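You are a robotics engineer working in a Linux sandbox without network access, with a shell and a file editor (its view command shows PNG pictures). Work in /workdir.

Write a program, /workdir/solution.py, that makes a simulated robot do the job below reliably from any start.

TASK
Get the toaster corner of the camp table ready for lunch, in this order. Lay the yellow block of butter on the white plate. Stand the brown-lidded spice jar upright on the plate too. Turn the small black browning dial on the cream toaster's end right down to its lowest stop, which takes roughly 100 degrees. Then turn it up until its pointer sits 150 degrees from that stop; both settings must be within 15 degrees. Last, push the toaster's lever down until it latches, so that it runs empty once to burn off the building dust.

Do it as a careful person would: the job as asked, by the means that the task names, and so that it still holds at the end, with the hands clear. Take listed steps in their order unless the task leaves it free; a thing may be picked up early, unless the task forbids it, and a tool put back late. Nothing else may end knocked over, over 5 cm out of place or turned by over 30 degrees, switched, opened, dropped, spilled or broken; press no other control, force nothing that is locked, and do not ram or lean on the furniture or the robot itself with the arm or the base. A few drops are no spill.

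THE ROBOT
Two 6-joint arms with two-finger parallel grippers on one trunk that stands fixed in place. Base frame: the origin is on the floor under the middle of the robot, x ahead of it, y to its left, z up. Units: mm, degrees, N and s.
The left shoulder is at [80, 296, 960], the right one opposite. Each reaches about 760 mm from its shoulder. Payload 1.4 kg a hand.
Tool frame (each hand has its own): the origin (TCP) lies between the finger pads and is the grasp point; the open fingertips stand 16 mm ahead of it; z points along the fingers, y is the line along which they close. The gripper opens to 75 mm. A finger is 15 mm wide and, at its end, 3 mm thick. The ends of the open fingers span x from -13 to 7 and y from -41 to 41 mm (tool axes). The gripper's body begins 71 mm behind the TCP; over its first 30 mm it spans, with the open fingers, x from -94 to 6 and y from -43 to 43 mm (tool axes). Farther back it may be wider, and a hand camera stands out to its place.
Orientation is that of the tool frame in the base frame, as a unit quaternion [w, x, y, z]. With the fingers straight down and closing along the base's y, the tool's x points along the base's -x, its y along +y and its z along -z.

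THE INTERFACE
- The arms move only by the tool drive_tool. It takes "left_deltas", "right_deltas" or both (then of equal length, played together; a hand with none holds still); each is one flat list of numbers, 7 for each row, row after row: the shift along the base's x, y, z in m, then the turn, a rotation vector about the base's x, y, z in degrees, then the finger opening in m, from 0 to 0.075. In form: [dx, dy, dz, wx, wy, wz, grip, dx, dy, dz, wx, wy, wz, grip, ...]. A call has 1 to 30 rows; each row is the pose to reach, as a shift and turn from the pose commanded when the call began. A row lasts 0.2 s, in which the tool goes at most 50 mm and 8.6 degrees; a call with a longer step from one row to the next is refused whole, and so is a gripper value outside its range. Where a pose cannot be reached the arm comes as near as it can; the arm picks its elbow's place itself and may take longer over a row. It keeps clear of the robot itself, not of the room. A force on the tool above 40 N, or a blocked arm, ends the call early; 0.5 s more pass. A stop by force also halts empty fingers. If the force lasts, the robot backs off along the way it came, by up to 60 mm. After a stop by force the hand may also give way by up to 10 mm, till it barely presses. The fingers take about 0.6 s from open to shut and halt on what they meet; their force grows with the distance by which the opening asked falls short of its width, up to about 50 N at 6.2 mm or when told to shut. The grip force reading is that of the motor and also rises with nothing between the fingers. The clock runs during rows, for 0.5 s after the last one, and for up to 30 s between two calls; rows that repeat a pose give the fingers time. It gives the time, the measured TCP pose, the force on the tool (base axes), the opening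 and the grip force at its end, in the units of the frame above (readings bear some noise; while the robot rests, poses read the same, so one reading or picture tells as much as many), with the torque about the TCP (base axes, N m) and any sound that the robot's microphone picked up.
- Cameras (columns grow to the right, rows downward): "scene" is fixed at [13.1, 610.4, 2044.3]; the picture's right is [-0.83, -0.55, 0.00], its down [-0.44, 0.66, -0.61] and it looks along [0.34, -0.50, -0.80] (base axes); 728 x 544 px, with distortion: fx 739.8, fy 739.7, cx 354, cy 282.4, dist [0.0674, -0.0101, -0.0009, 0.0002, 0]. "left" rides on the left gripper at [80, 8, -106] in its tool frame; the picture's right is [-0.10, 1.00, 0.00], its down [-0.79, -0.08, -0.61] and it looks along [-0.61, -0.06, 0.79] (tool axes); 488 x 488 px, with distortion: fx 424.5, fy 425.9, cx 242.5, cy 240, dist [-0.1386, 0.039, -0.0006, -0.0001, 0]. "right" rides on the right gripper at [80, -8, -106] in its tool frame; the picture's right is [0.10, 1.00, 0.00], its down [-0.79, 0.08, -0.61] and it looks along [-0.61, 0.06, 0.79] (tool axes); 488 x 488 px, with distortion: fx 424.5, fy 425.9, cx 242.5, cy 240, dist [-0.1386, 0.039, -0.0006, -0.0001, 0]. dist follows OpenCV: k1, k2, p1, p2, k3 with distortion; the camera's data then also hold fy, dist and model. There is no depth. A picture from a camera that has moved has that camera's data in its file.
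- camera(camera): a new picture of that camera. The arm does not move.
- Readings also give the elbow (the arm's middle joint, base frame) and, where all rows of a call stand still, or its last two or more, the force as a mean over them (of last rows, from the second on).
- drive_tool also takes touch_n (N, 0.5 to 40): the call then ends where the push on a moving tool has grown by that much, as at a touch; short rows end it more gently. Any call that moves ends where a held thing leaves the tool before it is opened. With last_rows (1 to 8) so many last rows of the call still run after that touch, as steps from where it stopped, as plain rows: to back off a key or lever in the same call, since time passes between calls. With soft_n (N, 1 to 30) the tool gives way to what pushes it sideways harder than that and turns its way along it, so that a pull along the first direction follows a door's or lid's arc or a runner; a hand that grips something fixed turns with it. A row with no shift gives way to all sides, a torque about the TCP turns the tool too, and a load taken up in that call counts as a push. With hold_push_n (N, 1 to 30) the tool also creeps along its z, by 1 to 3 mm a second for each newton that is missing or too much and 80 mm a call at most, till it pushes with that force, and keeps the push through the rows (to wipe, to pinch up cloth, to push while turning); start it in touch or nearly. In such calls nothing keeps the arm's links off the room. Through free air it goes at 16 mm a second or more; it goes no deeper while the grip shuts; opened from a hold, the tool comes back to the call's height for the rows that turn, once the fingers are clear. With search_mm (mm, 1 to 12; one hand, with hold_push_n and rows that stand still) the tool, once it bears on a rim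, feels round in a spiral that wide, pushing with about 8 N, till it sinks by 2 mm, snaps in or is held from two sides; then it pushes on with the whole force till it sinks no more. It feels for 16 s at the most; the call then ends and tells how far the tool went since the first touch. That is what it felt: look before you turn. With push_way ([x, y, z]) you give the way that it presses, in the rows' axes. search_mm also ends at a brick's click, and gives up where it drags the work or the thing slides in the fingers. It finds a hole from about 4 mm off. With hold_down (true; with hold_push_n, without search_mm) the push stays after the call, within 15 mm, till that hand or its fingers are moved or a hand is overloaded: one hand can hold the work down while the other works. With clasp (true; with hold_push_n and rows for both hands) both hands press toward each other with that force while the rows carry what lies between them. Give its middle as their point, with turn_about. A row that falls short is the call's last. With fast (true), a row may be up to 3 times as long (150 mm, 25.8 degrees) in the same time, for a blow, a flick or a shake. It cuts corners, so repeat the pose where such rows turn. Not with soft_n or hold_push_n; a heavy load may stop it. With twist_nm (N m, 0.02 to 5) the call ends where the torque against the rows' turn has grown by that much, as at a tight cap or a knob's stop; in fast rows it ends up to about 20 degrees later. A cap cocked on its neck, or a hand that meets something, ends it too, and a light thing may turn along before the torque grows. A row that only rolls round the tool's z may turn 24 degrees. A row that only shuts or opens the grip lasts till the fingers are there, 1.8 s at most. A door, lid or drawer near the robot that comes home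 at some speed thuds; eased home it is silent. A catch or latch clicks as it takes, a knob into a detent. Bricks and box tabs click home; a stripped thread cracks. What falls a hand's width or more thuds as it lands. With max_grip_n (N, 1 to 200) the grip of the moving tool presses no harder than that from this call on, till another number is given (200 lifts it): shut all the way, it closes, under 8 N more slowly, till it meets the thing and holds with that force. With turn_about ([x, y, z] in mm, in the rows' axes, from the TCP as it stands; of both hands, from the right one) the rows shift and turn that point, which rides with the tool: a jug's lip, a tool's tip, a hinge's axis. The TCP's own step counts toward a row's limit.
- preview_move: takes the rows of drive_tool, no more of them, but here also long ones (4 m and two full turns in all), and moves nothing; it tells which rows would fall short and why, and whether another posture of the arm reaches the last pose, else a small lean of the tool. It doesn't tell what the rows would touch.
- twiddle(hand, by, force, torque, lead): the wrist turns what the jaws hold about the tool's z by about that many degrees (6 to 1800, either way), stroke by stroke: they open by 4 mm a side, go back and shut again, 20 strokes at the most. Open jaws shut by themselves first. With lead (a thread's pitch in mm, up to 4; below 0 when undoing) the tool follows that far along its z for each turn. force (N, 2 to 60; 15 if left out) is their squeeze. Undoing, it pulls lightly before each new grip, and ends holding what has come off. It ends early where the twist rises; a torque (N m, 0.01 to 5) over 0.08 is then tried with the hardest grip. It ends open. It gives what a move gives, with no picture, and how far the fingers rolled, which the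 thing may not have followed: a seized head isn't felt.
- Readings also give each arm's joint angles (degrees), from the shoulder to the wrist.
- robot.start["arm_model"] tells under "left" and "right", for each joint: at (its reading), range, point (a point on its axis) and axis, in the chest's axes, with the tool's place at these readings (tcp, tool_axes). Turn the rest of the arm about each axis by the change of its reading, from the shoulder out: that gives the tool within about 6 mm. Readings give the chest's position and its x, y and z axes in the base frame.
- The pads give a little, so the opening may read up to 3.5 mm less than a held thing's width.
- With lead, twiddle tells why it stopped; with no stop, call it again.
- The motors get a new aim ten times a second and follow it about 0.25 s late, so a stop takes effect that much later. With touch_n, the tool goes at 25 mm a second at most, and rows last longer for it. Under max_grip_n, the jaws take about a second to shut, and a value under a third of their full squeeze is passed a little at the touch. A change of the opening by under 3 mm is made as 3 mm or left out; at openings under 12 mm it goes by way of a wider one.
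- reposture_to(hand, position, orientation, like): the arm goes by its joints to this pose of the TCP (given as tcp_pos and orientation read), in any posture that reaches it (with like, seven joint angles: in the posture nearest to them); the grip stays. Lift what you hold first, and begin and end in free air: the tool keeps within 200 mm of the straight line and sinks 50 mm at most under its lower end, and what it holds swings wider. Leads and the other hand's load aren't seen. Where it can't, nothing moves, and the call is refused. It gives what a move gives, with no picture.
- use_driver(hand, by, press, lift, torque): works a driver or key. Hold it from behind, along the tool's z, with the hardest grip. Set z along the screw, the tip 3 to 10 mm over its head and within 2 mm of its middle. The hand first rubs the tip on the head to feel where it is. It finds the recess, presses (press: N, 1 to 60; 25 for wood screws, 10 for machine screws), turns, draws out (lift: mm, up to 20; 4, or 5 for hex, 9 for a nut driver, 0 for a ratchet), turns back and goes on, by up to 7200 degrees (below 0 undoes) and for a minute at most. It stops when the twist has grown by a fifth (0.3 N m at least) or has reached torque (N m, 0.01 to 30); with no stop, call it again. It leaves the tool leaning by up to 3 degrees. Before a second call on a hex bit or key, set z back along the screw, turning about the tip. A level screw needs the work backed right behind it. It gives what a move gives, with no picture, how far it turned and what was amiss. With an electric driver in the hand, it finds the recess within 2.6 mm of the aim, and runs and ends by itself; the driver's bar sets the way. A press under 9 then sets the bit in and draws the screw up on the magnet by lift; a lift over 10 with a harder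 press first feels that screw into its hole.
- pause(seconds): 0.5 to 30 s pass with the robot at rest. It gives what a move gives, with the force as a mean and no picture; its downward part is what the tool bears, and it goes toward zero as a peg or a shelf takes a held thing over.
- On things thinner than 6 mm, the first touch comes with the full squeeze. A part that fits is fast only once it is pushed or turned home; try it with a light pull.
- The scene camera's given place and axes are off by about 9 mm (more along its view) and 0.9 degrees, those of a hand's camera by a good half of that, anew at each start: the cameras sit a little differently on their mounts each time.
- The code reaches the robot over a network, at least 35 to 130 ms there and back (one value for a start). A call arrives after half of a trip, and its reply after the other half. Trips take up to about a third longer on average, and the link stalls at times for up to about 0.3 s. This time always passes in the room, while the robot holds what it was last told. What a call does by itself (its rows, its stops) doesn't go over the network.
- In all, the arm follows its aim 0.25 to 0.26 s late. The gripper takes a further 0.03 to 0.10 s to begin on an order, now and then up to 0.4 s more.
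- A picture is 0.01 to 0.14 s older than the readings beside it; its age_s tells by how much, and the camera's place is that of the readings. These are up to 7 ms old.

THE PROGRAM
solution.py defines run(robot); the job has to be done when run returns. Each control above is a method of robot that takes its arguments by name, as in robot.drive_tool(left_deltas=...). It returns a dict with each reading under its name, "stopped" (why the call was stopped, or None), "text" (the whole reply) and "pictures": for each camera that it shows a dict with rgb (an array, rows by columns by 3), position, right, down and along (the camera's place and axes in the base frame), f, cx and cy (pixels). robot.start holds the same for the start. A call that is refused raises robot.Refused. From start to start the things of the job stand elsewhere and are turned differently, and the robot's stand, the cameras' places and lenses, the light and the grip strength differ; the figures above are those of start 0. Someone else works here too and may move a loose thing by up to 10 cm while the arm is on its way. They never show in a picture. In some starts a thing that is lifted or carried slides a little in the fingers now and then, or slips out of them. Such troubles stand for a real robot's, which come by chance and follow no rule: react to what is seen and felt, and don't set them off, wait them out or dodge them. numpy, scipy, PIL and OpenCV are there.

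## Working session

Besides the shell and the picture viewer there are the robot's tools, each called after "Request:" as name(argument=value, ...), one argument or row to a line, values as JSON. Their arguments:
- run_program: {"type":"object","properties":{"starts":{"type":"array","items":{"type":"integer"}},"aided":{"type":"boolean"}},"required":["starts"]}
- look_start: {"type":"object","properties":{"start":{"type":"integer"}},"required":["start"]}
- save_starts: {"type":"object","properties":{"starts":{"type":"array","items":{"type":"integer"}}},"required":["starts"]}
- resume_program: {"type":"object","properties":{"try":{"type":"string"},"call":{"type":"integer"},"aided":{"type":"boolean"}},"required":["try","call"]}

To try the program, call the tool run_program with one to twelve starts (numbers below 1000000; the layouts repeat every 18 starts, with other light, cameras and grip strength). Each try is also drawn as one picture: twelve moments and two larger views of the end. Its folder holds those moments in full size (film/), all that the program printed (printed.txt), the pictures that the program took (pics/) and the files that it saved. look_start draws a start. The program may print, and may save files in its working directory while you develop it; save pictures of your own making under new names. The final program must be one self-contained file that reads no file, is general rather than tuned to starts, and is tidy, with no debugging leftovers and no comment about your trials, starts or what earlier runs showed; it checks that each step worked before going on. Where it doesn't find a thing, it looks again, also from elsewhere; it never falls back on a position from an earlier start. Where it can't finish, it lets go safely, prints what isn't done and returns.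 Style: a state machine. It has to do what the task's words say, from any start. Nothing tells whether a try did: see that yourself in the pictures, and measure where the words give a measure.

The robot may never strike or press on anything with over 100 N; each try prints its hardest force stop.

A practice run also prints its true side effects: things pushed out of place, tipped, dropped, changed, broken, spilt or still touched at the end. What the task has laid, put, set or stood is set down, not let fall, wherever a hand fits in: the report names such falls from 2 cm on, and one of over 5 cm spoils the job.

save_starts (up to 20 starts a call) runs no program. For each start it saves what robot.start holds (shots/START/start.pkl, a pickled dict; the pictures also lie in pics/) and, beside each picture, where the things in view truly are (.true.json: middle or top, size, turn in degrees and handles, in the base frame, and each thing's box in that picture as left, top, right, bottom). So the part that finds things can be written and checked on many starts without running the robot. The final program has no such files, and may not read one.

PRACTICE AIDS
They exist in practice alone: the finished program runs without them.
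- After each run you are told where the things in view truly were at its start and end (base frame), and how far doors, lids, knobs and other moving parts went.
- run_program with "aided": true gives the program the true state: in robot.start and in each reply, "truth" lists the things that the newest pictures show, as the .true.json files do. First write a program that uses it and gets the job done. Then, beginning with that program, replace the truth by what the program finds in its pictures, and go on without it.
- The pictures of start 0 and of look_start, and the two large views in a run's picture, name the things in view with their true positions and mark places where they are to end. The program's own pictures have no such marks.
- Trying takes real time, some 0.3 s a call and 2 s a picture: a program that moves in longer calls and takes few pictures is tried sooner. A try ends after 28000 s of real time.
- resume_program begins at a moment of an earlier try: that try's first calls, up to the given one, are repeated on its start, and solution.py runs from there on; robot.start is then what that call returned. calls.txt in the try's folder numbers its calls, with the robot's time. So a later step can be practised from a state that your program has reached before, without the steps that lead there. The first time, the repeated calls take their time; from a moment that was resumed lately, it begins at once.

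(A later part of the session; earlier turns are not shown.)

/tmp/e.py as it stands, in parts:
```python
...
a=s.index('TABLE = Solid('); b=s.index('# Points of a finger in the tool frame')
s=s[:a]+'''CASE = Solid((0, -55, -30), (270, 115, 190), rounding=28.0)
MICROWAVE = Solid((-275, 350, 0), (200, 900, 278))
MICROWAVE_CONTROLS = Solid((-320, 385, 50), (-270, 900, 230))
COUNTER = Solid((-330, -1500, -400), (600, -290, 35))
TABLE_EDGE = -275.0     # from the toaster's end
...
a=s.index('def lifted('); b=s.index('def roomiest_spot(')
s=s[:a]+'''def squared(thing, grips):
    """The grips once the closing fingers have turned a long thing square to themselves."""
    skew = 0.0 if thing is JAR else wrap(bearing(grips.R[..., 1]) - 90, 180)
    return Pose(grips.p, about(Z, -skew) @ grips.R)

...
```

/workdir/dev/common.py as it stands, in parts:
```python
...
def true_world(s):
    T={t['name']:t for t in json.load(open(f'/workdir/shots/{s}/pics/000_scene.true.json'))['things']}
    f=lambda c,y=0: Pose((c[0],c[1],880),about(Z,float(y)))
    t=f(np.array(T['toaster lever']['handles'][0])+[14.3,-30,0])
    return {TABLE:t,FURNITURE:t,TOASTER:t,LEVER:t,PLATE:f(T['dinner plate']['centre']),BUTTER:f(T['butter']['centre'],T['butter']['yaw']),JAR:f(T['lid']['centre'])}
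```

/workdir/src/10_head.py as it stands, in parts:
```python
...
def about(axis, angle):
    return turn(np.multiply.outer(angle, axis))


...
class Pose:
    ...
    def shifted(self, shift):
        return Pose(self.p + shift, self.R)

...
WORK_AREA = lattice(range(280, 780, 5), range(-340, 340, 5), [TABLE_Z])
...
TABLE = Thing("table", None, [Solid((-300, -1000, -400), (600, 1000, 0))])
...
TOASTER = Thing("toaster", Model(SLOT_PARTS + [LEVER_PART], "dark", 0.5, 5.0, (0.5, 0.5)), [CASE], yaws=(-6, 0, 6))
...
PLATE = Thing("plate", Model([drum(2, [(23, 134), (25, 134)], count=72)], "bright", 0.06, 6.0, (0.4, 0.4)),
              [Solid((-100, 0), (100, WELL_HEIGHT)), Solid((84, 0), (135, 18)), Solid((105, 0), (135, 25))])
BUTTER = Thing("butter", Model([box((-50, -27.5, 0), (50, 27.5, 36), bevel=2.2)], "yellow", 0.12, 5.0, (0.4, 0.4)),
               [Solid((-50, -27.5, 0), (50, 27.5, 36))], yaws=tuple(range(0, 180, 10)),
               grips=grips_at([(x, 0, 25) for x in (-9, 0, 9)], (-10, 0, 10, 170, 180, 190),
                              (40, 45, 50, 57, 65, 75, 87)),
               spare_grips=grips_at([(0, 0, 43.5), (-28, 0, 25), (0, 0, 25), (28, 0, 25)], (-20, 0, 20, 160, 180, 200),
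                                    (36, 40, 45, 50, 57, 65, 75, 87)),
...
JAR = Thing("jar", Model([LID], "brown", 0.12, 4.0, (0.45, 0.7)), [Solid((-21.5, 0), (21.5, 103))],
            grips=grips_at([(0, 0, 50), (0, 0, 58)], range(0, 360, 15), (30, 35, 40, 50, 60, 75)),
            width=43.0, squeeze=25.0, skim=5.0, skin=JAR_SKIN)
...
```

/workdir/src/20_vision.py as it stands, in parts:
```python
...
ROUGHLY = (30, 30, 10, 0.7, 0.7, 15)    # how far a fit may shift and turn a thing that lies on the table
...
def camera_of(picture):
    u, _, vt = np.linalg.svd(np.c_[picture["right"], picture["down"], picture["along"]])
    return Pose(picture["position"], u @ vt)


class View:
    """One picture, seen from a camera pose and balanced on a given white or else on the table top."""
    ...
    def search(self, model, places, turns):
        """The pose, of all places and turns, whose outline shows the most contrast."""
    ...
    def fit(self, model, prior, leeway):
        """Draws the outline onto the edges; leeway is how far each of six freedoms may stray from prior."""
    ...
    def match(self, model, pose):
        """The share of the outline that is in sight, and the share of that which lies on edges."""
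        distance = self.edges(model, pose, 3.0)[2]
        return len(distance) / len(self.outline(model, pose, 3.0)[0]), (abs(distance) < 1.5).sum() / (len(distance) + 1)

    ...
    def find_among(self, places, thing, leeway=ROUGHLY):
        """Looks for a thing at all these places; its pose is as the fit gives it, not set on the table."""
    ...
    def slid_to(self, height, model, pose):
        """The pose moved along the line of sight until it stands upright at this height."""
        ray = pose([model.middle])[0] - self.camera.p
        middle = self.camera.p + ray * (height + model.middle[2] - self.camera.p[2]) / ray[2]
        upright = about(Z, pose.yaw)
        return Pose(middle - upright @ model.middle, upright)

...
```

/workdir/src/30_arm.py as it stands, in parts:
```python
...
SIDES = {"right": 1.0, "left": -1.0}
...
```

```bash
cd /workdir && cat src/50_job.py
```

```text
# ---------------------------------------------------------------------------- the job

DIAL_TO_STOP, DIAL_SETTING = 100.0, 150.0
DIAL_SQUEEZE = 10.0
LEVER_DOUBLING = 60.0   # the lever pushes back twice as hard this far down as at the top
FELT_LAG = (52.0, 8.0)  # the most that the hand is left to trail its aim at rest, in mm and degrees
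MOST_TROUBLES = 7       # in a row, before the job is given up
MOST_STATES = 200


class Step(Enum):
    BUTTER = "butter laid on the plate"
    JAR = "spice jar stood on the plate"
    DIAL_DOWN = "dial turned down to its stop"
    DIAL_UP = "dial turned up by 150 degrees"
    LEVER = "lever latched"


class State(Enum):
    PARK = auto()
    ORIENT = auto()
    SURVEY = auto()
    INSPECT = auto()
    CHOOSE = auto()
    PICK = auto()
    CARRY = auto()
    REPLAN = auto()
    SET_DOWN = auto()
    REACH_DIAL = auto()
    DIAL_DOWN = auto()
    DIAL_UP = auto()
    REACH_LEVER = auto()
    PRESS_LEVER = auto()
    CHECK_LEVER = auto()
    RECOVER = auto()
    GIVE_UP = auto()
    END = auto()


class Job:
    """The state machine. Each state is a method that does one step, checks it and names the next state."""

    def __init__(self, robot):
        self.robot = robot
        self.arms = [Arm(robot, name) for name in SIDES]
        self.arm = self.arms[0]     # the arm at work
        self.world = {}             # the pose of each thing found
        self.places = WORK_AREA     # where things are sought
        self.scene_excess = 0.0     # how much too high the scene camera's given place is
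        self.todo = list(Step)
        self.troubles = 0
        self.after_parking = State.ORIENT
        self.transfer = None
        self.holding = False
        self.first_hold = None      # the fingers' gap and the imprint of the thing as it was gripped
        self.slides = 0
        self.strokes = None         # the hand's tilt and its range of swings at the dial
        self.stalls = 0             # strokes in a row that the dial did not follow
        self.dial_start = None      # the pointer's angle as it was found
        self.dial_stop = None       # and at the lowest stop
        self.push = None            # the hand's pose on top of the lever
        self.pushes = 0

    def run(self):
        state = State.PARK
        for _ in range(MOST_STATES):
            try:
                state = getattr(self, state.name.lower())()
            except (Trouble, self.robot.Refused) as trouble:
                print(f"{state.name}: {trouble}")
                self.troubles += 1
                state = State.RECOVER if self.troubles < MOST_TROUBLES else State.GIVE_UP
            if state is State.END:
                return
        self.give_up()

    def done(self, step):
        if step in self.todo:
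            self.todo.remove(step)
            self.troubles = 0
            print("done:", step.value)

    # ------------------------------------------------------------------------ looking

    def scene(self):
        picture = self.robot.camera(camera="scene")["pictures"]["scene"]
        view = View(picture, camera_of(picture).shifted(-self.scene_excess * Z))
        for arm in self.arms:
            view.hide(arm.bodies())
        return view

    def views(self):
        """The scene camera's view and then, for as long as more are asked for, the raised hands' views."""
        yield self.scene()
        for arm, heading in product(self.arms, (40, 10)):
            arm.follow(joint_line(arm.joints, np.r_[heading, LOOKOUT[1:]]))
            view = arm.view()
            arm.follow(joint_line(arm.joints, PARKED))
            yield view

    def grounded(self, view, thing, seen):
        """The pose of a thing that was seen, moved along the line of sight onto the table or the plate."""
        pose, middle = view.slid_to(TABLE_Z, thing.model, seen), [thing.model.middle]
        for _ in range(3 if thing.grips else 0):
            height = resting(self.world[PLATE], thing, pose)(middle)[0, 2] - thing.model.middle[2]
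            pose = view.slid_to(height, thing.model, seen)
        return resting(self.world[PLATE], thing, pose) if thing.grips else pose

    def note(self, thing, pose):
        if thing in JARS:
            self.world = without(without(self.world, JAR), FALLEN_JAR)
        if thing is FALLEN_JAR and (pose * LYING).R[2, 2] > 0.7:
            thing, pose = JAR, pose * LYING
        self.world[thing] = pose
        if thing is TOASTER:
            self.world[LEVER] = pose

    def find(self, *things):
        """Looks for the things, in this order and from one place after another, until all are found."""
        missing = list(things)
        for view in self.views():
            for thing in things:
                if thing is BUTTER and JAR in self.world:
                    view.hide([self.world[JAR](JAR.skin)])
                if thing in missing and (PLATE not in missing or not thing.grips):
                    seen = view.find_among(self.places, thing)
                    if seen is not None:
                        self.note(thing, self.grounded(view, thing, seen))
                        missing.remove(thing)
            if not missing:
                return
        raise Trouble(f"the {missing[0].name} is nowhere in sight")

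    def refind(self, view, thing, reach):
        """The pose of a thing within reach of where it was, or None."""
        seen = view.find_near(thing.model, self.world[thing], reach) if thing in self.world else None
        return seen and self.grounded(view, thing, seen)

    def sees_change(self):
        """Looks, with a thing in hand, whether any of the others has been moved."""
        view, held, changed = self.scene(), self.transfer.thing, False
        view.hide([(self.arm.pose * self.transfer.grip.inverse())(1.2 * held.skin)])
        for thing in (PLATE, JAR, BUTTER):
            pose = thing is not held and self.refind(view, thing, 110)
            if pose and norm(pose.p - self.world[thing].p) > 12:
                self.world[thing], changed = pose, True
        return changed

    def sight(self, thing, model, reach, leeway, yaws=(0,), tolerance=18.0):
        """Corrects the working arm's pose by a look at a thing. One that is far from its place has been moved."""
        view, expected = self.arm.view(), self.world[thing]
        seen = view.find_near(model, expected, reach, leeway, yaws)
        if seen is None:
            raise Trouble(f"the {thing.name} is not in sight where it was")
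        off = norm(seen([model.middle]) - expected([model.middle]))
        if off > tolerance + 6 * self.troubles:
            raise Trouble(f"the {thing.name} is {off:.0f} mm from where it was")
        self.arm.correct(seen, expected)
        return view, seen

    def approach(self, arm, pose):
        """Puts an arm to work and brings its open hand to a pose."""
        self.arm, arm.opening = arm, WIDE
        arm.travel(arm.solve(pose)[0], self.world)

    # ------------------------------------------------------------------------ getting one's bearings

    def park(self):
        """Draws both hands back from the table, clear of the things and out of the scene camera's way."""
        for arm in self.arms:
            if not self.world:
                arm.follow(joint_line(arm.joints, np.r_[arm.joints[0], PARKED[1:]], PARKED))
            elif abs(arm.joints - PARKED).max() > 6:
                arm.travel(PARKED, self.world)
        return self.after_parking

    def orient(self):
        """Finds the toaster, which marks the furniture too, and ties each arm to it by a look at its end."""
        seen = self.scene().find_among(self.places, TOASTER, (30, 30, 40, 0.7, 0.7, 5))
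        if seen is not None:
            self.scene_excess += seen.p[2] - TABLE_Z
        self.find(TOASTER)
        toaster = self.world[TABLE] = self.world[FURNITURE] = self.world[TOASTER]
        self.places = WORK_AREA[toaster.inverse()(WORK_AREA)[:, 0] > TABLE_EDGE]
        for arm in self.arms:
            shoulder = shoulder_of(arm.side)
            heading = bearing(toaster.p - shoulder)
            arm.error[:2] = self.arm.error[:2]
            self.approach(arm, Pose(shoulder + about(Z, heading) @ (370, 0, 120), pointing(heading, 62)))
            self.sight(TOASTER, TOASTER_END, 70, (40, 40, 20, 3, 3, 3), tolerance=90.0)
            arm.travel(PARKED, self.world)
        self.after_parking = State.SURVEY
        self.find(PLATE, JAR)
        return State.SURVEY

    def survey(self):
        """Sees where everything is. From afar a fallen jar can pass for a standing one, so a moved one is inspected."""
        self.find(TOASTER, PLATE, BUTTER)
        pose = self.refind(self.scene(), JAR, 25)
        if pose is None or (self.troubles > 1 and Step.JAR in self.todo):
            return State.INSPECT
        self.note(JAR, pose)
        return State.CHOOSE

    def inspect(self):
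        """Seeks the jar from close above, where it seems to be and then all over, and sees how it stands or lies."""
        scene = self.scene()
        guesses = [(jar, scene.find_among(self.places, jar)) for jar in JARS]
        lids = [pose([jar.model.middle])[0] for jar, pose in guesses if pose]
        lids = lids or [self.world[jar]([jar.model.middle])[0] for jar in JARS if jar in self.world]
        spots = self.world[TABLE](lattice((-190, -100), (-140, 0, 140, 260), [30]))
        for spot in [np.mean(lids, axis=0), *spots] if lids else spots:
            self.approach(*plan_look(self.arms, self.world, spot))
            view = self.arm.view()
            self.park()
            for jar in JARS:
                seen = view.find_among(self.places, jar)
                if seen is not None and seen.p[2] > TABLE_Z - 18:   # lower still, it cannot be standing
                    self.note(jar, self.grounded(view, jar, seen))
                    if JAR in self.world:
                        self.note(JAR, self.refind(scene, JAR, 30) or self.world[JAR])
                    return State.CHOOSE
        raise Trouble("the jar is nowhere in sight")

    def choose(self):
        """Decides by where the things are what is to be done next."""
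        for thing, step in (FALLEN_JAR, Step.JAR), (BUTTER, Step.BUTTER), (JAR, Step.JAR):
            if thing in self.world:
                if self.is_served(thing):
                    self.done(step)
                    continue
                self.todo = [other for other in Step if other in self.todo or other is step]
                self.transfer = plan_next(self.arms, self.world, thing)
                if self.transfer is None:
                    raise Trouble(f"neither arm can take the {thing.name} where it belongs")
                return State.PICK
        return State.REACH_DIAL if Step.DIAL_UP in self.todo else State.REACH_LEVER

    def is_served(self, thing):
        """Whether it is in the plate's well; the butter has to leave room for the jar."""
        if thing is FALLEN_JAR or norm((self.world[thing].p - self.world[PLATE].p)[:2]) > WELL_RADIUS - 15:
            return False
        return thing is JAR or self.is_served(JAR) or roomiest_spot(self.world)[1] > JAR.width / 2 + 5

    # ------------------------------------------------------------------------ the butter and the jar

    def pick(self):
        """Closes in on the thing by sight, grips it and lifts it."""
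        arm, thing, grip = self.transfer.arm, self.transfer.thing, self.transfer.grip
        hand = self.world[thing] * grip
        leeway = (20, 20, 12, 2, 2, 6) if thing is BUTTER else (20, 20, 12, 0.3, 0.3, 0.1)
        self.approach(arm, hand.backed(HOVER))
        self.sight(thing, thing.model, 45, leeway, (-8, 0, 8) if thing is BUTTER else (0,))
        arm.settle(hand.backed(HOVER - 10), within=5.0)
        arm.settle(hand.backed(30), within=3.5, pace=10.0)
        self.sight(thing, thing.model, 12, leeway, tolerance=12.0)
        arm.settle(hand, pace=10.0)
        arm.set_fingers(0.0, thing.squeeze)
        if abs(arm.gap - thing.width) > 7:
            raise Trouble(f"the {thing.name} is not gripped: the fingers are {arm.gap:.0f} mm apart")
        self.holding, self.transfer.grip = True, squared(thing, grip).shifted((arm.pose.p - hand.p) * Z)
        self.first_hold = arm.gap, arm.imprint(thing.marking)
        arm.glide(arm.pose.shifted(thing.skim * Z), pace=2.0)
        self.check_hold()
        return State.REPLAN if self.sees_change() else State.CARRY

    def check_hold(self):
        if self.arm.gap < EMPTY_GAP:
            raise Trouble(f"the {self.transfer.thing.name} has slipped out of the fingers")

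    def has_slid(self):
        """Whether the thing lies otherwise in the fingers than when it was gripped."""
        self.check_hold()
        gap, imprint = self.first_hold
        now = np.pad(self.arm.imprint(self.transfer.thing.marking), ((150, 150), (10, 10)))
        pixels = abs(cv2.matchTemplate(now, imprint, cv2.TM_CCORR).max(1).argmax() - 150)
        return gap - self.arm.gap > 2.5 or pixels > 25 + 8 * self.slides

    def carry(self):
        """Carries the thing to just above its goal, keeping it low so that a slip does little harm."""
        arm, thing, grip, goal = self.arm, self.transfer.thing, self.transfer.grip, self.transfer.goal
        _, low, high = carry_way(arm, self.world, thing, grip, arm.pose * grip.inverse(), goal)
        if len(low.p) > 1:
            arm.glide(*low[1:] * grip)
            self.check_hold()
            if self.sees_change():
                return State.REPLAN
        arm.settle(high[0] * grip, within=4.0, pace=10.0, most_lag=np.inf)
        if self.has_slid():
            self.slides += 1
            return self.break_off("it has slid in the fingers")
        arm.glide(*high[1:] * grip, goal.shifted(min(thing.skim + 10, 20) * Z) * grip)
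        self.check_hold()
        return State.REPLAN if self.sees_change() else State.SET_DOWN

    def replan(self):
        """Finds a new goal for the thing in hand: where it belongs, if it is its turn, or else on the table."""
        thing, grip = self.transfer.thing, self.transfer.grip
        world = {**self.world, thing: raised(thing, self.arm.pose * grip.inverse(), CARRY_HEIGHT)}
        plan = None
        for goals in (proper_goals, table_goals) if thing is not JAR or self.is_served(BUTTER) else (table_goals,):
            if rating_of(plan) < ROOM_GOOD:
                plan = plan_transfer([self.arm], world, thing, grip[None], *goals(world, thing)) or plan
        if plan is None:
            return self.break_off("there is no way on")
        self.transfer = plan
        return State.CARRY

    def break_off(self, reason):
        """Has the thing in hand set down where it is, to be taken anew."""
        thing = self.transfer.thing
        print(f"the {thing.name} is set down again: {reason}")
        self.transfer.goal = raised(thing, self.arm.pose * self.transfer.grip.inverse(), 0.0)
        return State.SET_DOWN

    def set_down(self):
        """Lowers the thing until it stands, lets go and backs off."""
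        arm, hand = self.arm, self.transfer.goal * self.transfer.grip
        self.lower(hand)
        self.note(self.transfer.thing, self.transfer.goal)
        arm.set_fingers(WIDE)
        self.holding = False
        arm.glide(arm.pose.backed(30).shifted(4 * Z), hand.backed(HOVER), pace=10.0)
        return State.PARK

    def lower(self, over):
        """Lowers the hand through a pose until what it holds stops sinking."""
        heights = [self.arm.pose.p[2]]
        for _ in range(30):
            self.arm.glide(over.shifted((heights[-1] - 7.5 - over.p[2]) * Z), pace=4.0)
            self.check_hold()
            heights.append(self.arm.pose.p[2])
            if len(heights) > 2 and heights[-3] - heights[-1] < 4.5:
                return
        raise Trouble("the held thing meets no ground")

    # ------------------------------------------------------------------------ the dial

    def reach_dial(self):
        """Brings the open fingers before the dial."""
        plan = plan_strokes(self.arms, self.world)
        if plan is None:
            raise Trouble("neither arm reaches the dial")
        arm, tilt, low, high = plan
        self.strokes, self.stalls = (tilt, low, high), 0
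        hand = dial_hold(self.world[TOASTER], tilt, (low + high) / 2)
        self.approach(arm, hand.backed(HOVER))
        self.sight(TOASTER, PANEL, 35, (20, 20, 12, 2, 2, 2), tolerance=25.0)
        arm.opening = DIAL_OPENING
        arm.settle(hand.backed(25), pace=10.0)
        return State.DIAL_DOWN if Step.DIAL_DOWN in self.todo else State.DIAL_UP

    def dial_down(self):
        """Turns the dial down, stroke by stroke, until its pointer no longer follows the hand."""
        pointer = self.read_dial()
        if self.dial_start is None:
            self.dial_start = pointer
        for _ in range(16):
            left = DIAL_TO_STOP + wrap(pointer - self.dial_start)
            pointer = self.stroke(-max(left + 5, 14))
            if self.stalls >= (1 if left < 15 else 3):
                self.dial_stop, self.stalls = pointer, 0
                self.done(Step.DIAL_DOWN)
                return State.DIAL_UP
        raise Trouble("the dial does not come to its stop")

    def dial_up(self):
        """Turns the dial up until its pointer is at the setting."""
        pointer = self.read_dial()
        for _ in range(18):
            wanted = wrap(self.dial_stop + DIAL_SETTING - pointer)
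            if abs(wanted) < 5:
                self.arm.back_off(HOVER)
                self.done(Step.DIAL_UP)
                return State.PARK
            pointer = self.stroke(wanted + 2 * np.sign(wanted))
        raise Trouble("the dial does not come to its setting")

    def read_dial(self):
        view, seen = self.sight(TOASTER, PANEL, 12, (8, 8, 8, 1.5, 1, 1), tolerance=14.0)
        pointer = view.pointer(seen)
        if pointer is None:
            raise Trouble("the dial's pointer is not in sight")
        return pointer

    def stroke(self, wanted):
        """Grips the dial, harder after a stall, turns it by up to this much, lets go and reads the pointer."""
        arm, toaster = self.arm, self.world[TOASTER]
        tilt, low, high = self.strokes
        made = np.clip(wanted, low - high, high - low)
        start, end = (low + high - made) / 2, (low + high + made) / 2
        swing = bearing((toaster.R.T @ arm.pose.R)[1:, 1])
        arm.glide(*dial_hold(toaster, tilt, np.linspace(swing, start, 5)[1:]).shifted(-5 * toaster.R[:, 0]))
        before = self.read_dial()
        arm.settle(dial_hold(toaster, tilt, start), within=1.7)
        arm.set_fingers(0.0, DIAL_SQUEEZE * min(1 + self.stalls, 3))
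        if abs(arm.gap - DIAL_WIDTH) > 5:
            raise Trouble(f"the dial is not gripped: the fingers are {arm.gap:.0f} mm apart")
        arm.glide(*dial_hold(toaster, tilt, np.linspace(start, end, 7)[1:]))
        arm.set_fingers(DIAL_OPENING)
        after = self.read_dial()
        self.stalls = self.stalls + 1 if wrap(after - before) / made < 0.3 else 0
        return after

    # ------------------------------------------------------------------------ the lever

    def reach_lever(self):
        """Brings the shut fingertips over the lever's knob."""
        plan = plan_push(self.arms, self.world)
        if plan is None:
            raise Trouble("neither arm reaches the lever")
        arm, look, self.push = plan
        self.approach(arm, look)
        self.sight(TOASTER, TOASTER_END, 35, (20, 20, 12, 2, 2, 2), tolerance=25.0)
        arm.opening = 0.0
        arm.settle(self.push.shifted(12 * Z).backed(30), within=4.0, max_grip_n=200)
        arm.settle(self.push.shifted(10 * Z), within=2.5, pace=8.0)
        return State.PRESS_LEVER

    def press_lever(self):
        """Feels how hard the lever pushes back, then takes it down in one stroke that allows for the joints' give."""
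        arm, hand = self.arm, self.push
        self.after_parking = State.CHECK_LEVER
        free, depth = arm.strain, -10.0
        for _ in range(14):
            arm.glide(hand.shifted(-(depth + 12) * Z), pace=6.0)
            depth, load = hand.p[2] - arm.pose.p[2], arm.strain - free
            if depth > 30 or (norm(arm.lag.reshape(2, 3), axis=1) > FELT_LAG).any():
                break
        down, up = np.linspace(depth, LEVER_TRAVEL, 15)[1:], np.linspace(LEVER_TRAVEL, 38, 9)[1:]
        loads = (LEVER_DOUBLING + down) / (LEVER_DOUBLING + max(depth, 0)) * 1.2 ** self.pushes
        loads = np.r_[loads, loads[-1] * np.r_[np.linspace(1.05, 1.3, 6), 1.3, 1.3, np.linspace(1.1, 0, 8)]]
        depths = np.r_[down, np.full(8, LEVER_TRAVEL), up]
        self.pushes += 1
        arm.follow(arm.solve(hand.shifted(-np.outer(depths, Z)))[0], more_strain=np.outer(loads - 1, load))
        arm.glide(hand.shifted(8 * Z))
        arm.back_off(HOVER)
        arm.opening = WIDE
        return State.PARK

    def check_lever(self):
        """Sees, with the hands clear, whether the lever has stayed down."""
        for view in self.views():
            up, down = (view.find_near(LEVER.model, self.world[LEVER].shifted(-depth * Z), 12, (8, 8, 4, 0.3, 0.3, 0.3))
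                        for depth in (0, LEVER_TRAVEL))
            if down and not up:
                self.done(Step.LEVER)
                return State.END
            if up and not down:
                self.after_parking = State.SURVEY
                raise Trouble("the lever has come up again")
        raise Trouble("the lever is nowhere in sight")

    # ------------------------------------------------------------------------ when something goes wrong

    def recover(self):
        """Finds a place for what is still held; otherwise lets go, backs off and starts afresh."""
        self.holding = self.holding and self.arm.gap > EMPTY_GAP
        if self.holding:
            return State.REPLAN
        self.arm.set_fingers(WIDE)
        self.arm.back_off(HOVER)
        return State.PARK

    def give_up(self):
        """Sets down what is held, takes the hands clear and tells what is left."""
        with suppress(Trouble, self.robot.Refused):
            if self.holding:
                self.lower(self.arm.pose)
        self.holding = False
        with suppress(Trouble, self.robot.Refused):
            self.recover()
            self.park()
        print("not done:", "; ".join(step.value for step in self.todo))
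        return State.END


def run(robot):
    Job(robot).run()
```

```bash
cd /workdir && cat dev/rec.py dev/x_look.py dev/common.py dev/replay.py dev/overlay.py dev/t_scene.py; ls dev
```

```text
# ======================================================================= practice recorder
import pickle, time, traceback
np.set_printoptions(precision=1, suppress=True, linewidth=200)
LOG, NOTES = [], []
def note(*a): NOTES.append(f"[{len(LOG)}] " + " ".join(str(x) for x in a))
class Rec:
    def __init__(s, robot):
        s._r = robot; s.start = robot.start; s.Refused = robot.Refused
        if "left" not in (s.start.get("pictures") or {}) or "left_opening" not in s.start:
            s.start = dict(robot.pause(seconds=0.5)); s.start["pictures"] = {h: robot.camera(camera=h)["pictures"][h] for h in SIDES}
    def __getattr__(s, name):
        f = getattr(s._r, name)
        def call(**kw):
            r = f(**kw); LOG.append(dict(call=name, kw=kw, reply=r)); return r
        return call
def _wrap(cls, name, after=None, before=None):
    f = getattr(cls, name)
    def g(self, *a, **k):
        pre = before(self, *a, **k) if before else None
        try: r = f(self, *a, **k)
        except Trouble as t:
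            note("TROUBLE in", name, t); raise
        if after: after(self, r, pre, *a, **k)
        return r
    setattr(cls, name, g)
def _follow(s, r, pre, path, *a, **k):
    q = np.atleast_2d(path)[-1]; off = forward(s.side, q).step_to(s.read); h = s.name; R = s.reply
    LOG[-1].update(arm=h, want=q, aim=s.aim, slack=s.slack, error=s.error.copy())
    snd = [l for l in R["text"].split("\n") if "sound" in l.lower() or "click" in l.lower() or "thud" in l.lower()]
    note(f" {h[0]} t{R['time']:.0f} n{len(np.atleast_2d(path))} at", s.pose.p.round(), "off", off, "dq", q - pre, "strain", s.strain, "F", np.round(R[h + "_wrist_force"]), "gap", s.gap, R[h + "_finger_force"], *snd)
_wrap(Arm, "follow", _follow, lambda s, *a, **k: s.joints)
def _view(s, r, pre):
    LOG[-1].update(arm=s.name, camera=(r.camera.p, r.camera.R), gap=s.gap)
    if pre is None and s.mount is not None: note("  mount", s.name, s.given_mount.step_to(s.mount))
_wrap(Arm, "view", _view, lambda s: s.mount)
_wrap(Arm, "correct", lambda s, r, pre, *a: note("  correct", s.name, "by", s.error - pre, "error", s.error), lambda s, *a: s.error.copy())
def _locate(s, r, pre, model, *a, **k):
    if LOG: LOG[-1].setdefault("fits", []).append((model.parts, model.colour, model.contrast, r and (r.p, r.R), (s.camera.p, s.camera.R), s.hidden)); LOG[-1]['white'] = s.white
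    note("  locate", model.colour, len(model.parts), r and (r.p.round(1), round(float(r.yaw), 1), np.round(s.match(model, r), 2).tolist()))
_wrap(View, "confirm", _locate)
_wrap(View, "pointer", lambda s, r, pre, *a: note("  pointer", r))
for _s in State:
    if hasattr(Job, _s.name.lower()): _wrap(Job, _s.name.lower(), before=lambda s, n=_s.name: note("==", n, *(() if n != "PICK" else (s.transfer.thing.name, s.transfer.arm.name, round(s.transfer.rating), "goal", s.transfer.goal.p))))
def _held(arm, tag):
    arm.view(); LOG[-1].update(held=tag, hand=(arm.pose.p, arm.pose.R), grip=(JOB.transfer.grip.p, JOB.transfer.grip.R), thing=JOB.transfer.thing.name)
    T = LOG[-1]["reply"].get("truth") or []
    if isinstance(T, dict): T = T.get("things") or sum((v if isinstance(v, list) else v.get("things", []) for v in T.values()), [])
    for t in T:
        if t["name"] == {"butter": "butter", "jar": "lid", "fallen jar": "lid"}[JOB.transfer.thing.name]:
            note("  HELD", tag, t["name"], "centre-tcp", np.array(t["centre"]) - arm.pose.p, "tilt", t["tilt"], "foot", t["foot_top_z"], "box", t.get("box"), "gap", arm.gap)
_wrap(Job, 'set_down', before=lambda s: _held(s.arm, "carried"))
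_wrap(Job, 'carry', before=lambda s: _held(s.arm, "lifted"))
_wrap(Job, 'lower', lambda s, *a, **k: _held(s.arm, "lowered"))
_wrap(Arm, 'set_fingers', lambda s, r, pre, opening, squeeze=200, **k: opening == 0 and squeeze in (BUTTER.squeeze, JAR.squeeze) and _held(s, "gripped"))
def run(robot):
    global JOB
    job = JOB = Job(Rec(robot))
    try: globals().get("experiment", Job.run)(job)
    except Exception: print(traceback.format_exc()); note(traceback.format_exc())
    finally:
        open("notes.txt", "w").write("\n".join(NOTES) + "\n"); pickle.dump(LOG, open("log.pkl", "wb")); pickle.dump(job.robot.start, open("start.pkl", "wb"))

def experiment(job):
    job.park(); job.scene(); LOG[-1]["tag"] = "scene"
    T = {t["name"]: t for t in LOG[-1]["reply"]["truth"]}
    a = T.get("toaster lever"); 
    t = Pose((a["centre"][0] - 104.7, a["centre"][1] - 30, 880)) if a else Pose((666, -30, 880))
    print(t.p)
    job.world = {TABLE: t, FURNITURE: t, TOASTER: t, LEVER: t, JAR: Pose((*T["lid"]["centre"][:2], 880))}
    for arm in job.arms:
        shoulder = shoulder_of(arm.side); heading = bearing(t.p - shoulder); h = arm.side * heading
        for tag, q in (("A", np.r_[25, LOOKOUT[1:]]), ("B", np.r_[h, -12, 84, 87, 90, 0]), ("C", np.r_[h, -28, 96, 87, 90, 0])):
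            arm.travel(q, job.world); arm.view(); LOG[-1]["tag"] = tag
        job.approach(arm, Pose(shoulder + about(Z, heading) @ (370, 0, 120), pointing(heading, 62)))
        arm.view(); LOG[-1]["tag"] = "O"
        arm.travel(PARKED, job.world)
import sys,pickle,json,time,glob
exec(''.join(open(f).read() for f in sorted(glob.glob('/workdir/src/*.py')) if f.split('/')[-1][:2]<=__import__('os').environ.get('UPTO','99')))
np.set_printoptions(precision=1,suppress=True,linewidth=220)
class Fake:
    def __init__(s,n): s.start=pickle.load(open(f'/workdir/shots/{n}/start.pkl','rb'))
    class Refused(Exception): pass
def true_world(s):
    T={t['name']:t for t in json.load(open(f'/workdir/shots/{s}/pics/000_scene.true.json'))['things']}
    f=lambda c,y=0: Pose((c[0],c[1],880),about(Z,float(y)))
    t=f(np.array(T['toaster lever']['handles'][0])+[14.3,-30,0])
    return {TABLE:t,FURNITURE:t,TOASTER:t,LEVER:t,PLATE:f(T['dinner plate']['centre']),BUTTER:f(T['butter']['centre'],T['butter']['yaw']),JAR:f(T['lid']['centre'])}
exec(open('/workdir/dev/t_plan.py').read().split("if __name__")[0])
import os
class Stop(BaseException): pass
class Replay:
    class Refused(Exception): pass
    def __init__(s,run,upto):
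        s.L=pickle.load(open(f'/workdir/runs/{run}/log.pkl','rb')); s.i=0; s.upto=upto
        f=f'/workdir/runs/{run}/start.pkl'
        s.start=pickle.load(open(f if os.path.exists(f) else f"/workdir/shots/{run.split('start')[1]}/start.pkl",'rb'))
    def __getattr__(s,name):
        def call(**kw):
            if s.i>=s.upto: raise Stop()
            e=s.L[s.i]; s.i+=1
            assert e['call']==name,(s.i,name,e['call'])
            return e['reply']
        return call
def replay(run,upto,state=None):
    """Runs until call upto has been answered and then, if given, until that state begins."""
    job=Job(Replay(run,upto))
    if state:
        f=getattr(job,state)
        def g():
            if job.robot.i>=upto: raise Stop()
            return f()
        setattr(job,state,g)
    try: job.run()
    except Stop: pass
    return job
exec(open('/workdir/dev/common.py').read())
# overlay.py RUN OUT calls... : pictures with the fitted outlines
L=pickle.load(open(sys.argv[1]+'/log.pkl','rb')); tiles=[]
for i in map(int,sys.argv[3:]):
    e=L[i-1]; pic=list(e['reply']['pictures'].values())[0]; S=2 if pic['rgb'].shape[1]<600 else 2
    im=cv2.resize(np.ascontiguousarray(pic['rgb']).astype(np.uint8),None,fx=S,fy=S,interpolation=cv2.INTER_CUBIC)
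    for parts,col,con,pose,cam,hid in e.get('fits',[]):
        v=View(pic,Pose(*cam),e.get('white')); v.hidden=hid
        for c in cv2.findContours(cv2.resize(hid,None,fx=S,fy=S),cv2.RETR_LIST,cv2.CHAIN_APPROX_SIMPLE)[0]: cv2.polylines(im,[c],True,(0,0,255),1)
        if pose:
            m=Model(parts,col,con,3); P=Pose(*pose); pts,n,d=v.edges(m,P,3.0)
            for q,dd in zip(v.project(P(pts)),d): cv2.circle(im,tuple(((q+0.5)*S).astype(int)),1,(0,255,0) if abs(dd)<1.5 else (255,0,0),-1)
    cv2.putText(im,str(i),(5,25),0,0.9,(255,0,255),2); tiles.append(im)
h=max(t.shape[0] for t in tiles); w=max(t.shape[1] for t in tiles); n=min(len(tiles),int(__import__('os').environ.get('COLS',2)))
M=np.zeros((h*((len(tiles)+n-1)//n),w*n,3),np.uint8)
for k,t in enumerate(tiles): M[k//n*h:k//n*h+t.shape[0],k%n*w:k%n*w+t.shape[1]]=t
f=min(1,1500/M.shape[1]); cv2.imwrite(sys.argv[2],cv2.resize(M,None,fx=f,fy=f,interpolation=cv2.INTER_AREA)[...,::-1])
exec(open('/workdir/dev/common.py').read())
WORLDS={s:true_world(s) for s in range(18)}
for s in map(int,sys.argv[1:]):
    pic=Fake(s).start['pictures']['scene']; v=View(pic,camera_of(pic)); w=WORLDS[s%18]; out=[]
    p=v.find_among(WORK_AREA,TOASTER,(30,30,40,.7,.7,5)); dz=p.p[2]-880 if p else 0; v.camera=v.camera.shifted(-dz*Z); ref=None
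    for th in (TOASTER,PLATE,BUTTER,JAR):
        p=v.find_among(WORK_AREA[WORK_AREA[:,0]>w[TABLE].p[0]-290],th)
        if p is None: out.append(th.name[:3]+' NONE'); continue
        m=v.match(th.model,p); p=v.slid_to(880,th.model,p); e=(p.p-w[th].p)[:2]
        if ref is None: ref=e; e2=e
        else: e2=e-ref
        out.append(f"{th.name[:3]} {norm(e2):2.0f} {m[0]:.1f}/{m[1]:.2f}")
    print(s,np.round(pic['position']).astype(int),f'dz{dz:.0f}',' | '.join(out),flush=True)
ba.py
build.sh
common.py
e1.py
e2.py
e3.py
ed.py
handshape.py
kin.py
kin0.py
kin_lib.py
lib.py
lying_data.py
m0.png
m1.png
m2.png
mont.py
n.sh
overlay.py
rec.py
replay.py
slots.py
slots2.py
summ.py
t_all.py
t_but.py
t_case.py
t_close.py
t_dial.py
t_dial2.py
t_dial3.py
t_finger.py
t_hand.py
t_held.py
t_held2.py
t_knob.py
t_lag.py
t_lid.py
t_log.py
t_lying.py
t_moved.py
t_over.py
t_park.py
t_plan.py
t_play.py
t_push.py
t_scene.py
t_shape.py
t_size.py
t_slide.py
t_stats.py
t_strokes.py
t_tiles.py
t_tiles2.py
t_way.py
tr.sh
v.png
v2.png
vis.py
x_base.py
x_drop.py
x_lever1.py
x_lever2.py
x_look.py
x_shape.py
x_slip.py
```

```bash
cd /workdir && cat > dev/t_look.py <<'EOF'
exec(open('/workdir/dev/common.py').read())
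S=[27,149,118,119,136,158,108,141]
tiles=[]
for s in S:
    L=pickle.load(open(f'runs/029_start{s}/log.pkl','rb'))
    e=[e for e in L if e.get('tag')=='scene'][0]
    pic=e['reply']['pictures']['scene']; im=np.ascontiguousarray(pic['rgb']).astype(np.uint8).copy()
    cv2.putText(im,str(s),(5,25),0,0.9,(255,0,255),2); tiles.append(im)
    v=View(pic,camera_of(pic)); w=true_world(s%18); out=[]
    p=v.find_among(WORK_AREA,TOASTER,(30,30,40,.7,.7,5)); dz=p.p[2]-880 if p else 0; v.camera=v.camera.shifted(-dz*Z); ref=None
    for th in (TOASTER,PLATE,BUTTER,JAR):
        p=v.find_among(WORK_AREA[WORK_AREA[:,0]>w[TABLE].p[0]-290],th)
        if p is None: out.append(th.name[:3]+' NONE'); continue
        m=v.match(th.model,p); p=v.slid_to(880,th.model,p); e=(p.p-w[th].p)[:2]
        out.append(f"{th.name[:3]} {e} {m[0]:.1f}/{m[1]:.2f}")
    print(s,np.round(pic['position']).astype(int),f'dz{dz:.0f}',' | '.join(out),flush=True)
M=np.vstack([np.hstack(tiles[i:i+2]) for i in range(0,4,2)]); cv2.imwrite('/tmp/a.png',M[...,::-1])
M=np.vstack([np.hstack(tiles[i:i+2]) for i in range(4,8,2)]); cv2.imwrite('/tmp/b.png',M[...,::-1])
EOF
python3 dev/t_look.py
```

```text
27 [  592 -1416  2034] dz0 toa NONE | pla NONE | but [17.3 29.7] 1.0/0.98 | jar [19.3 31.2] 1.0/0.95
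149 [  508 -1112  1793] dz-0 toa [18.3 28.3] 1.0/0.50 | pla [17.7 34.7] 1.0/0.99 | but [15.7 24.2] 1.0/0.95 | jar [13.4 20.5] 1.0/0.96
118 [ 176  574 1645] dz3 toa [17.1  3.2] 0.9/0.97 | pla [12.5  6. ] 0.5/0.93 | but [12.6  6.5] 1.0/0.99 | jar [12.9  6.3] 1.0/0.96
119 [ 324  629 1678] dz-1 toa [11.7 13.5] 0.9/0.97 | pla [ 9.3 19.1] 0.6/0.99 | but [ 6.2 19.9] 1.0/0.96 | jar [ 5.5 20. ] 1.0/0.97
136 [ 187  606 1616] dz-15 toa [  8.7 -15.8] 1.0/0.97 | pla [  3.6 -15.2] 0.5/0.88 | but [  3.9 -15.9] 1.0/0.99 | jar [  5.1 -16.4] 1.0/0.96
158 [ 720  708 2110] dz5 toa [  3. -25.] 1.0/0.95 | pla [  4.  -25.2] 1.0/0.68 | but [  2.8 -26.6] 1.0/0.93 | jar [  1.4 -25.6] 1.0/0.95
108 [  34  605 2057] dz6 toa [29.9 -6.2] 1.0/0.97 | pla [ 25. -10.] 1.0/0.72 | but [ 30.5 -10.2] 1.0/0.96 | jar [32.3 -9.9] 1.0/0.95
141 [ 104 -560 1650] dz-12 toa [19.7 -4.5] 1.0/0.97 | pla [18.6 -0.6] 1.0/0.99 | but [15.1 -1.1] 1.0/0.76 | jar [15.4 -2.8] 1.0/0.96
```

View /tmp/a.png

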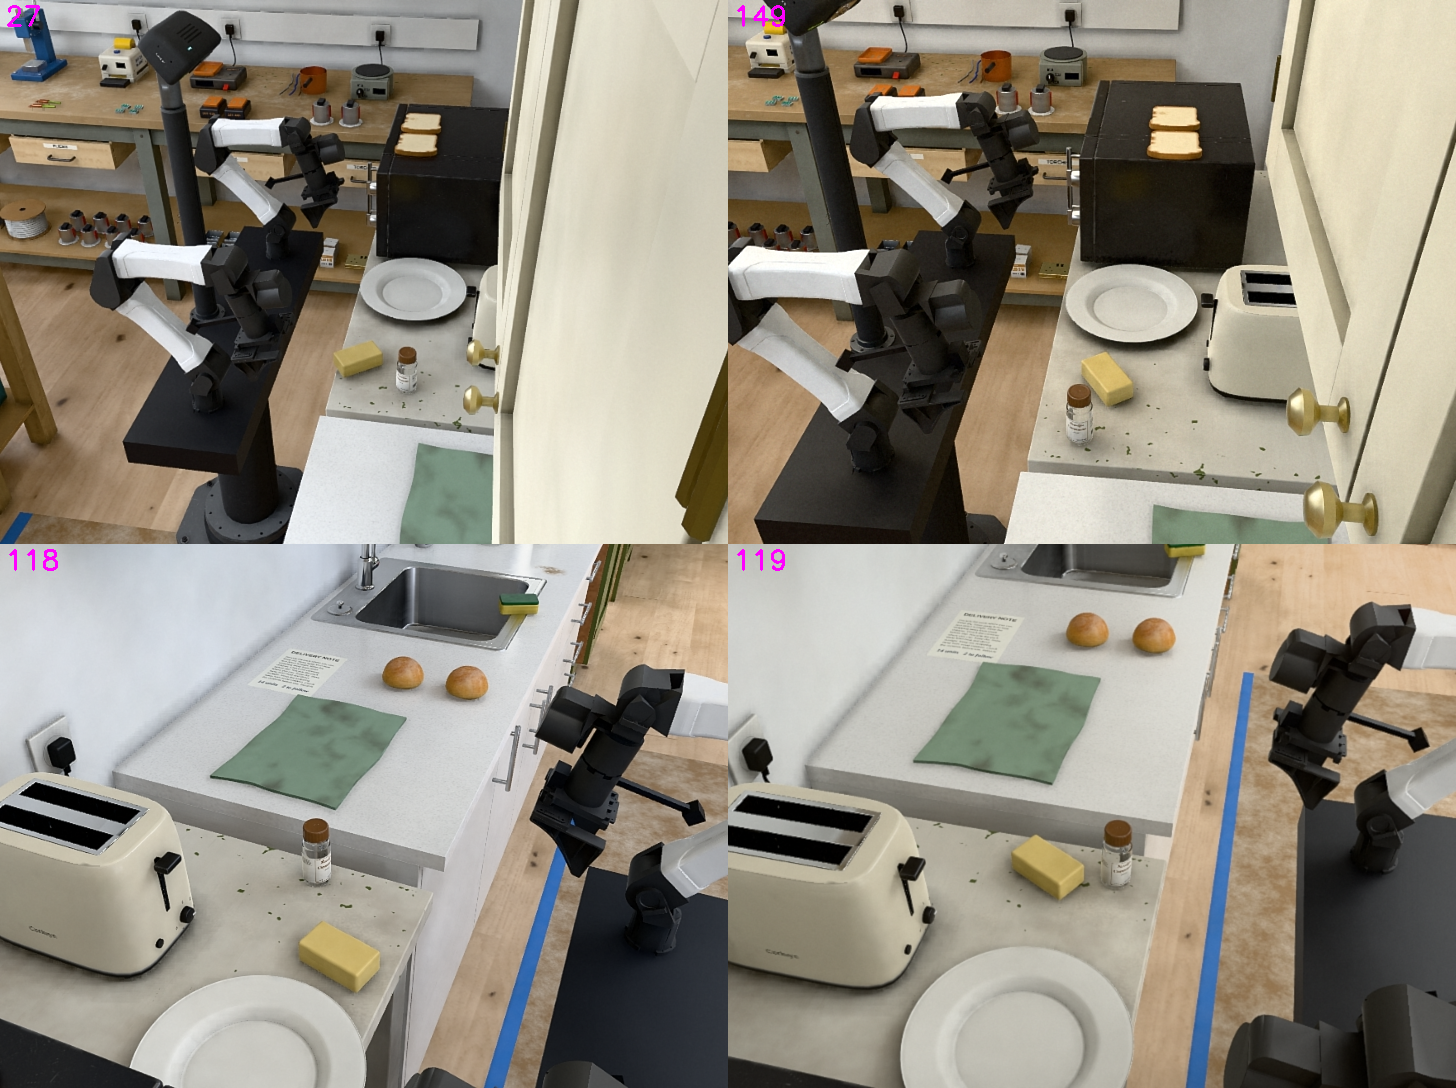

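View /tmp/b.png

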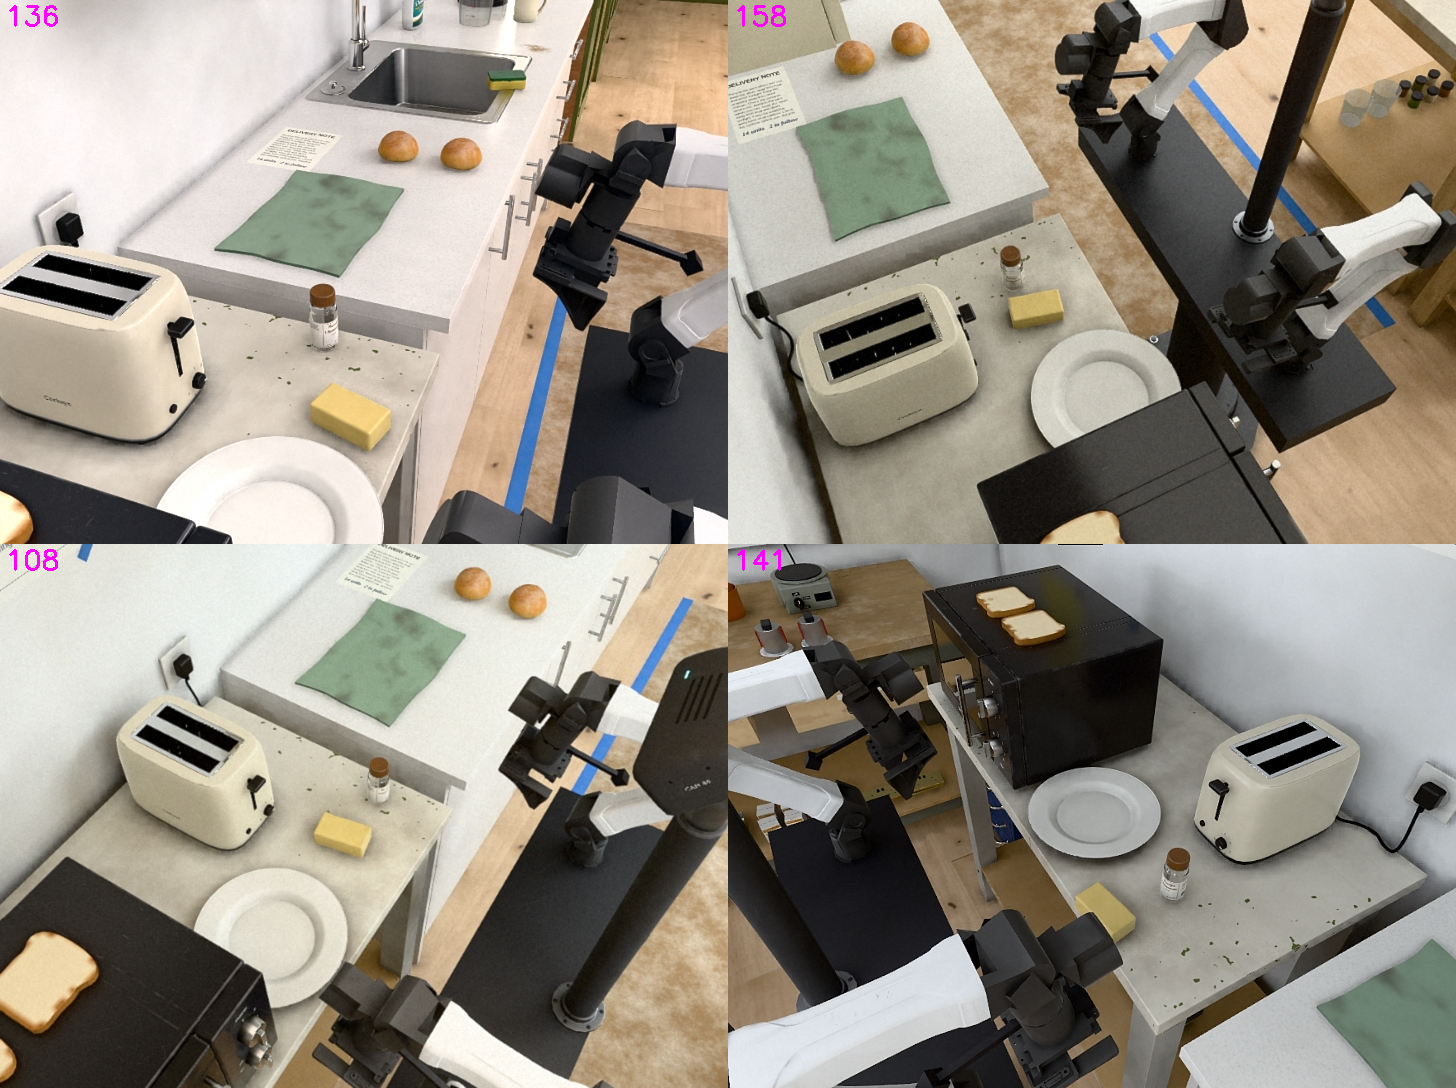

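```bash
cd /workdir && cat > /tmp/t.py <<'EOF'
exec(open('/workdir/dev/common.py').read())
s=27
L=pickle.load(open(f'runs/029_start{s}/log.pkl','rb'))
e=[e for e in L if e.get('tag')=='scene'][0]
pic=e['reply']['pictures']['scene']
v=View(pic,camera_of(pic)); w=true_world(s%18)
print(v.white, pic['f'])
places=WORK_AREA[WORK_AREA[:,0]>w[TABLE].p[0]-290]
r=v.search(PLATE.model,places,about(Z,PLATE.yaws)); print(r.p, w[PLATE].p)
p=v.fit(PLATE.model,r,ROUGHLY); print(p.p,v.match(PLATE.model,p))
p=v.fit(PLATE.model,w[PLATE].shifted([17,30,0]),ROUGHLY); print(p.p,v.match(PLATE.model,p))
tiles=[]
for s in (27,149,118):
    L=pickle.load(open(f'runs/029_start{s}/log.pkl','rb'))
    for arm in SIDES:
        row=[]
        for e in L:
            if e.get('tag') in ('A','B','C','O') and e['arm']==arm:
                im=np.ascontiguousarray(e['reply']['pictures'][arm]['rgb']).astype(np.uint8).copy()
                cv2.putText(im,f"{s} {arm} {e['tag']}",(5,25),0,0.9,(255,0,255),2); row.append(cv2.resize(im,None,fx=.7,fy=.7,interpolation=cv2.INTER_AREA))
        tiles.append(np.hstack(row))
cv2.imwrite('/tmp/a.png',np.vstack(tiles[:4])[...,::-1])
EOF
python3 /tmp/t.py
```

```text
[187.4 184.2 170.6] 739.8
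[480. 170. 880.] [460. 130. 880.]
[480.4 176.4 880.4] (1.0, np.float64(0.28735632183908044))
[481.6 158.3 893.2] (1.0, np.float64(0.875))
```

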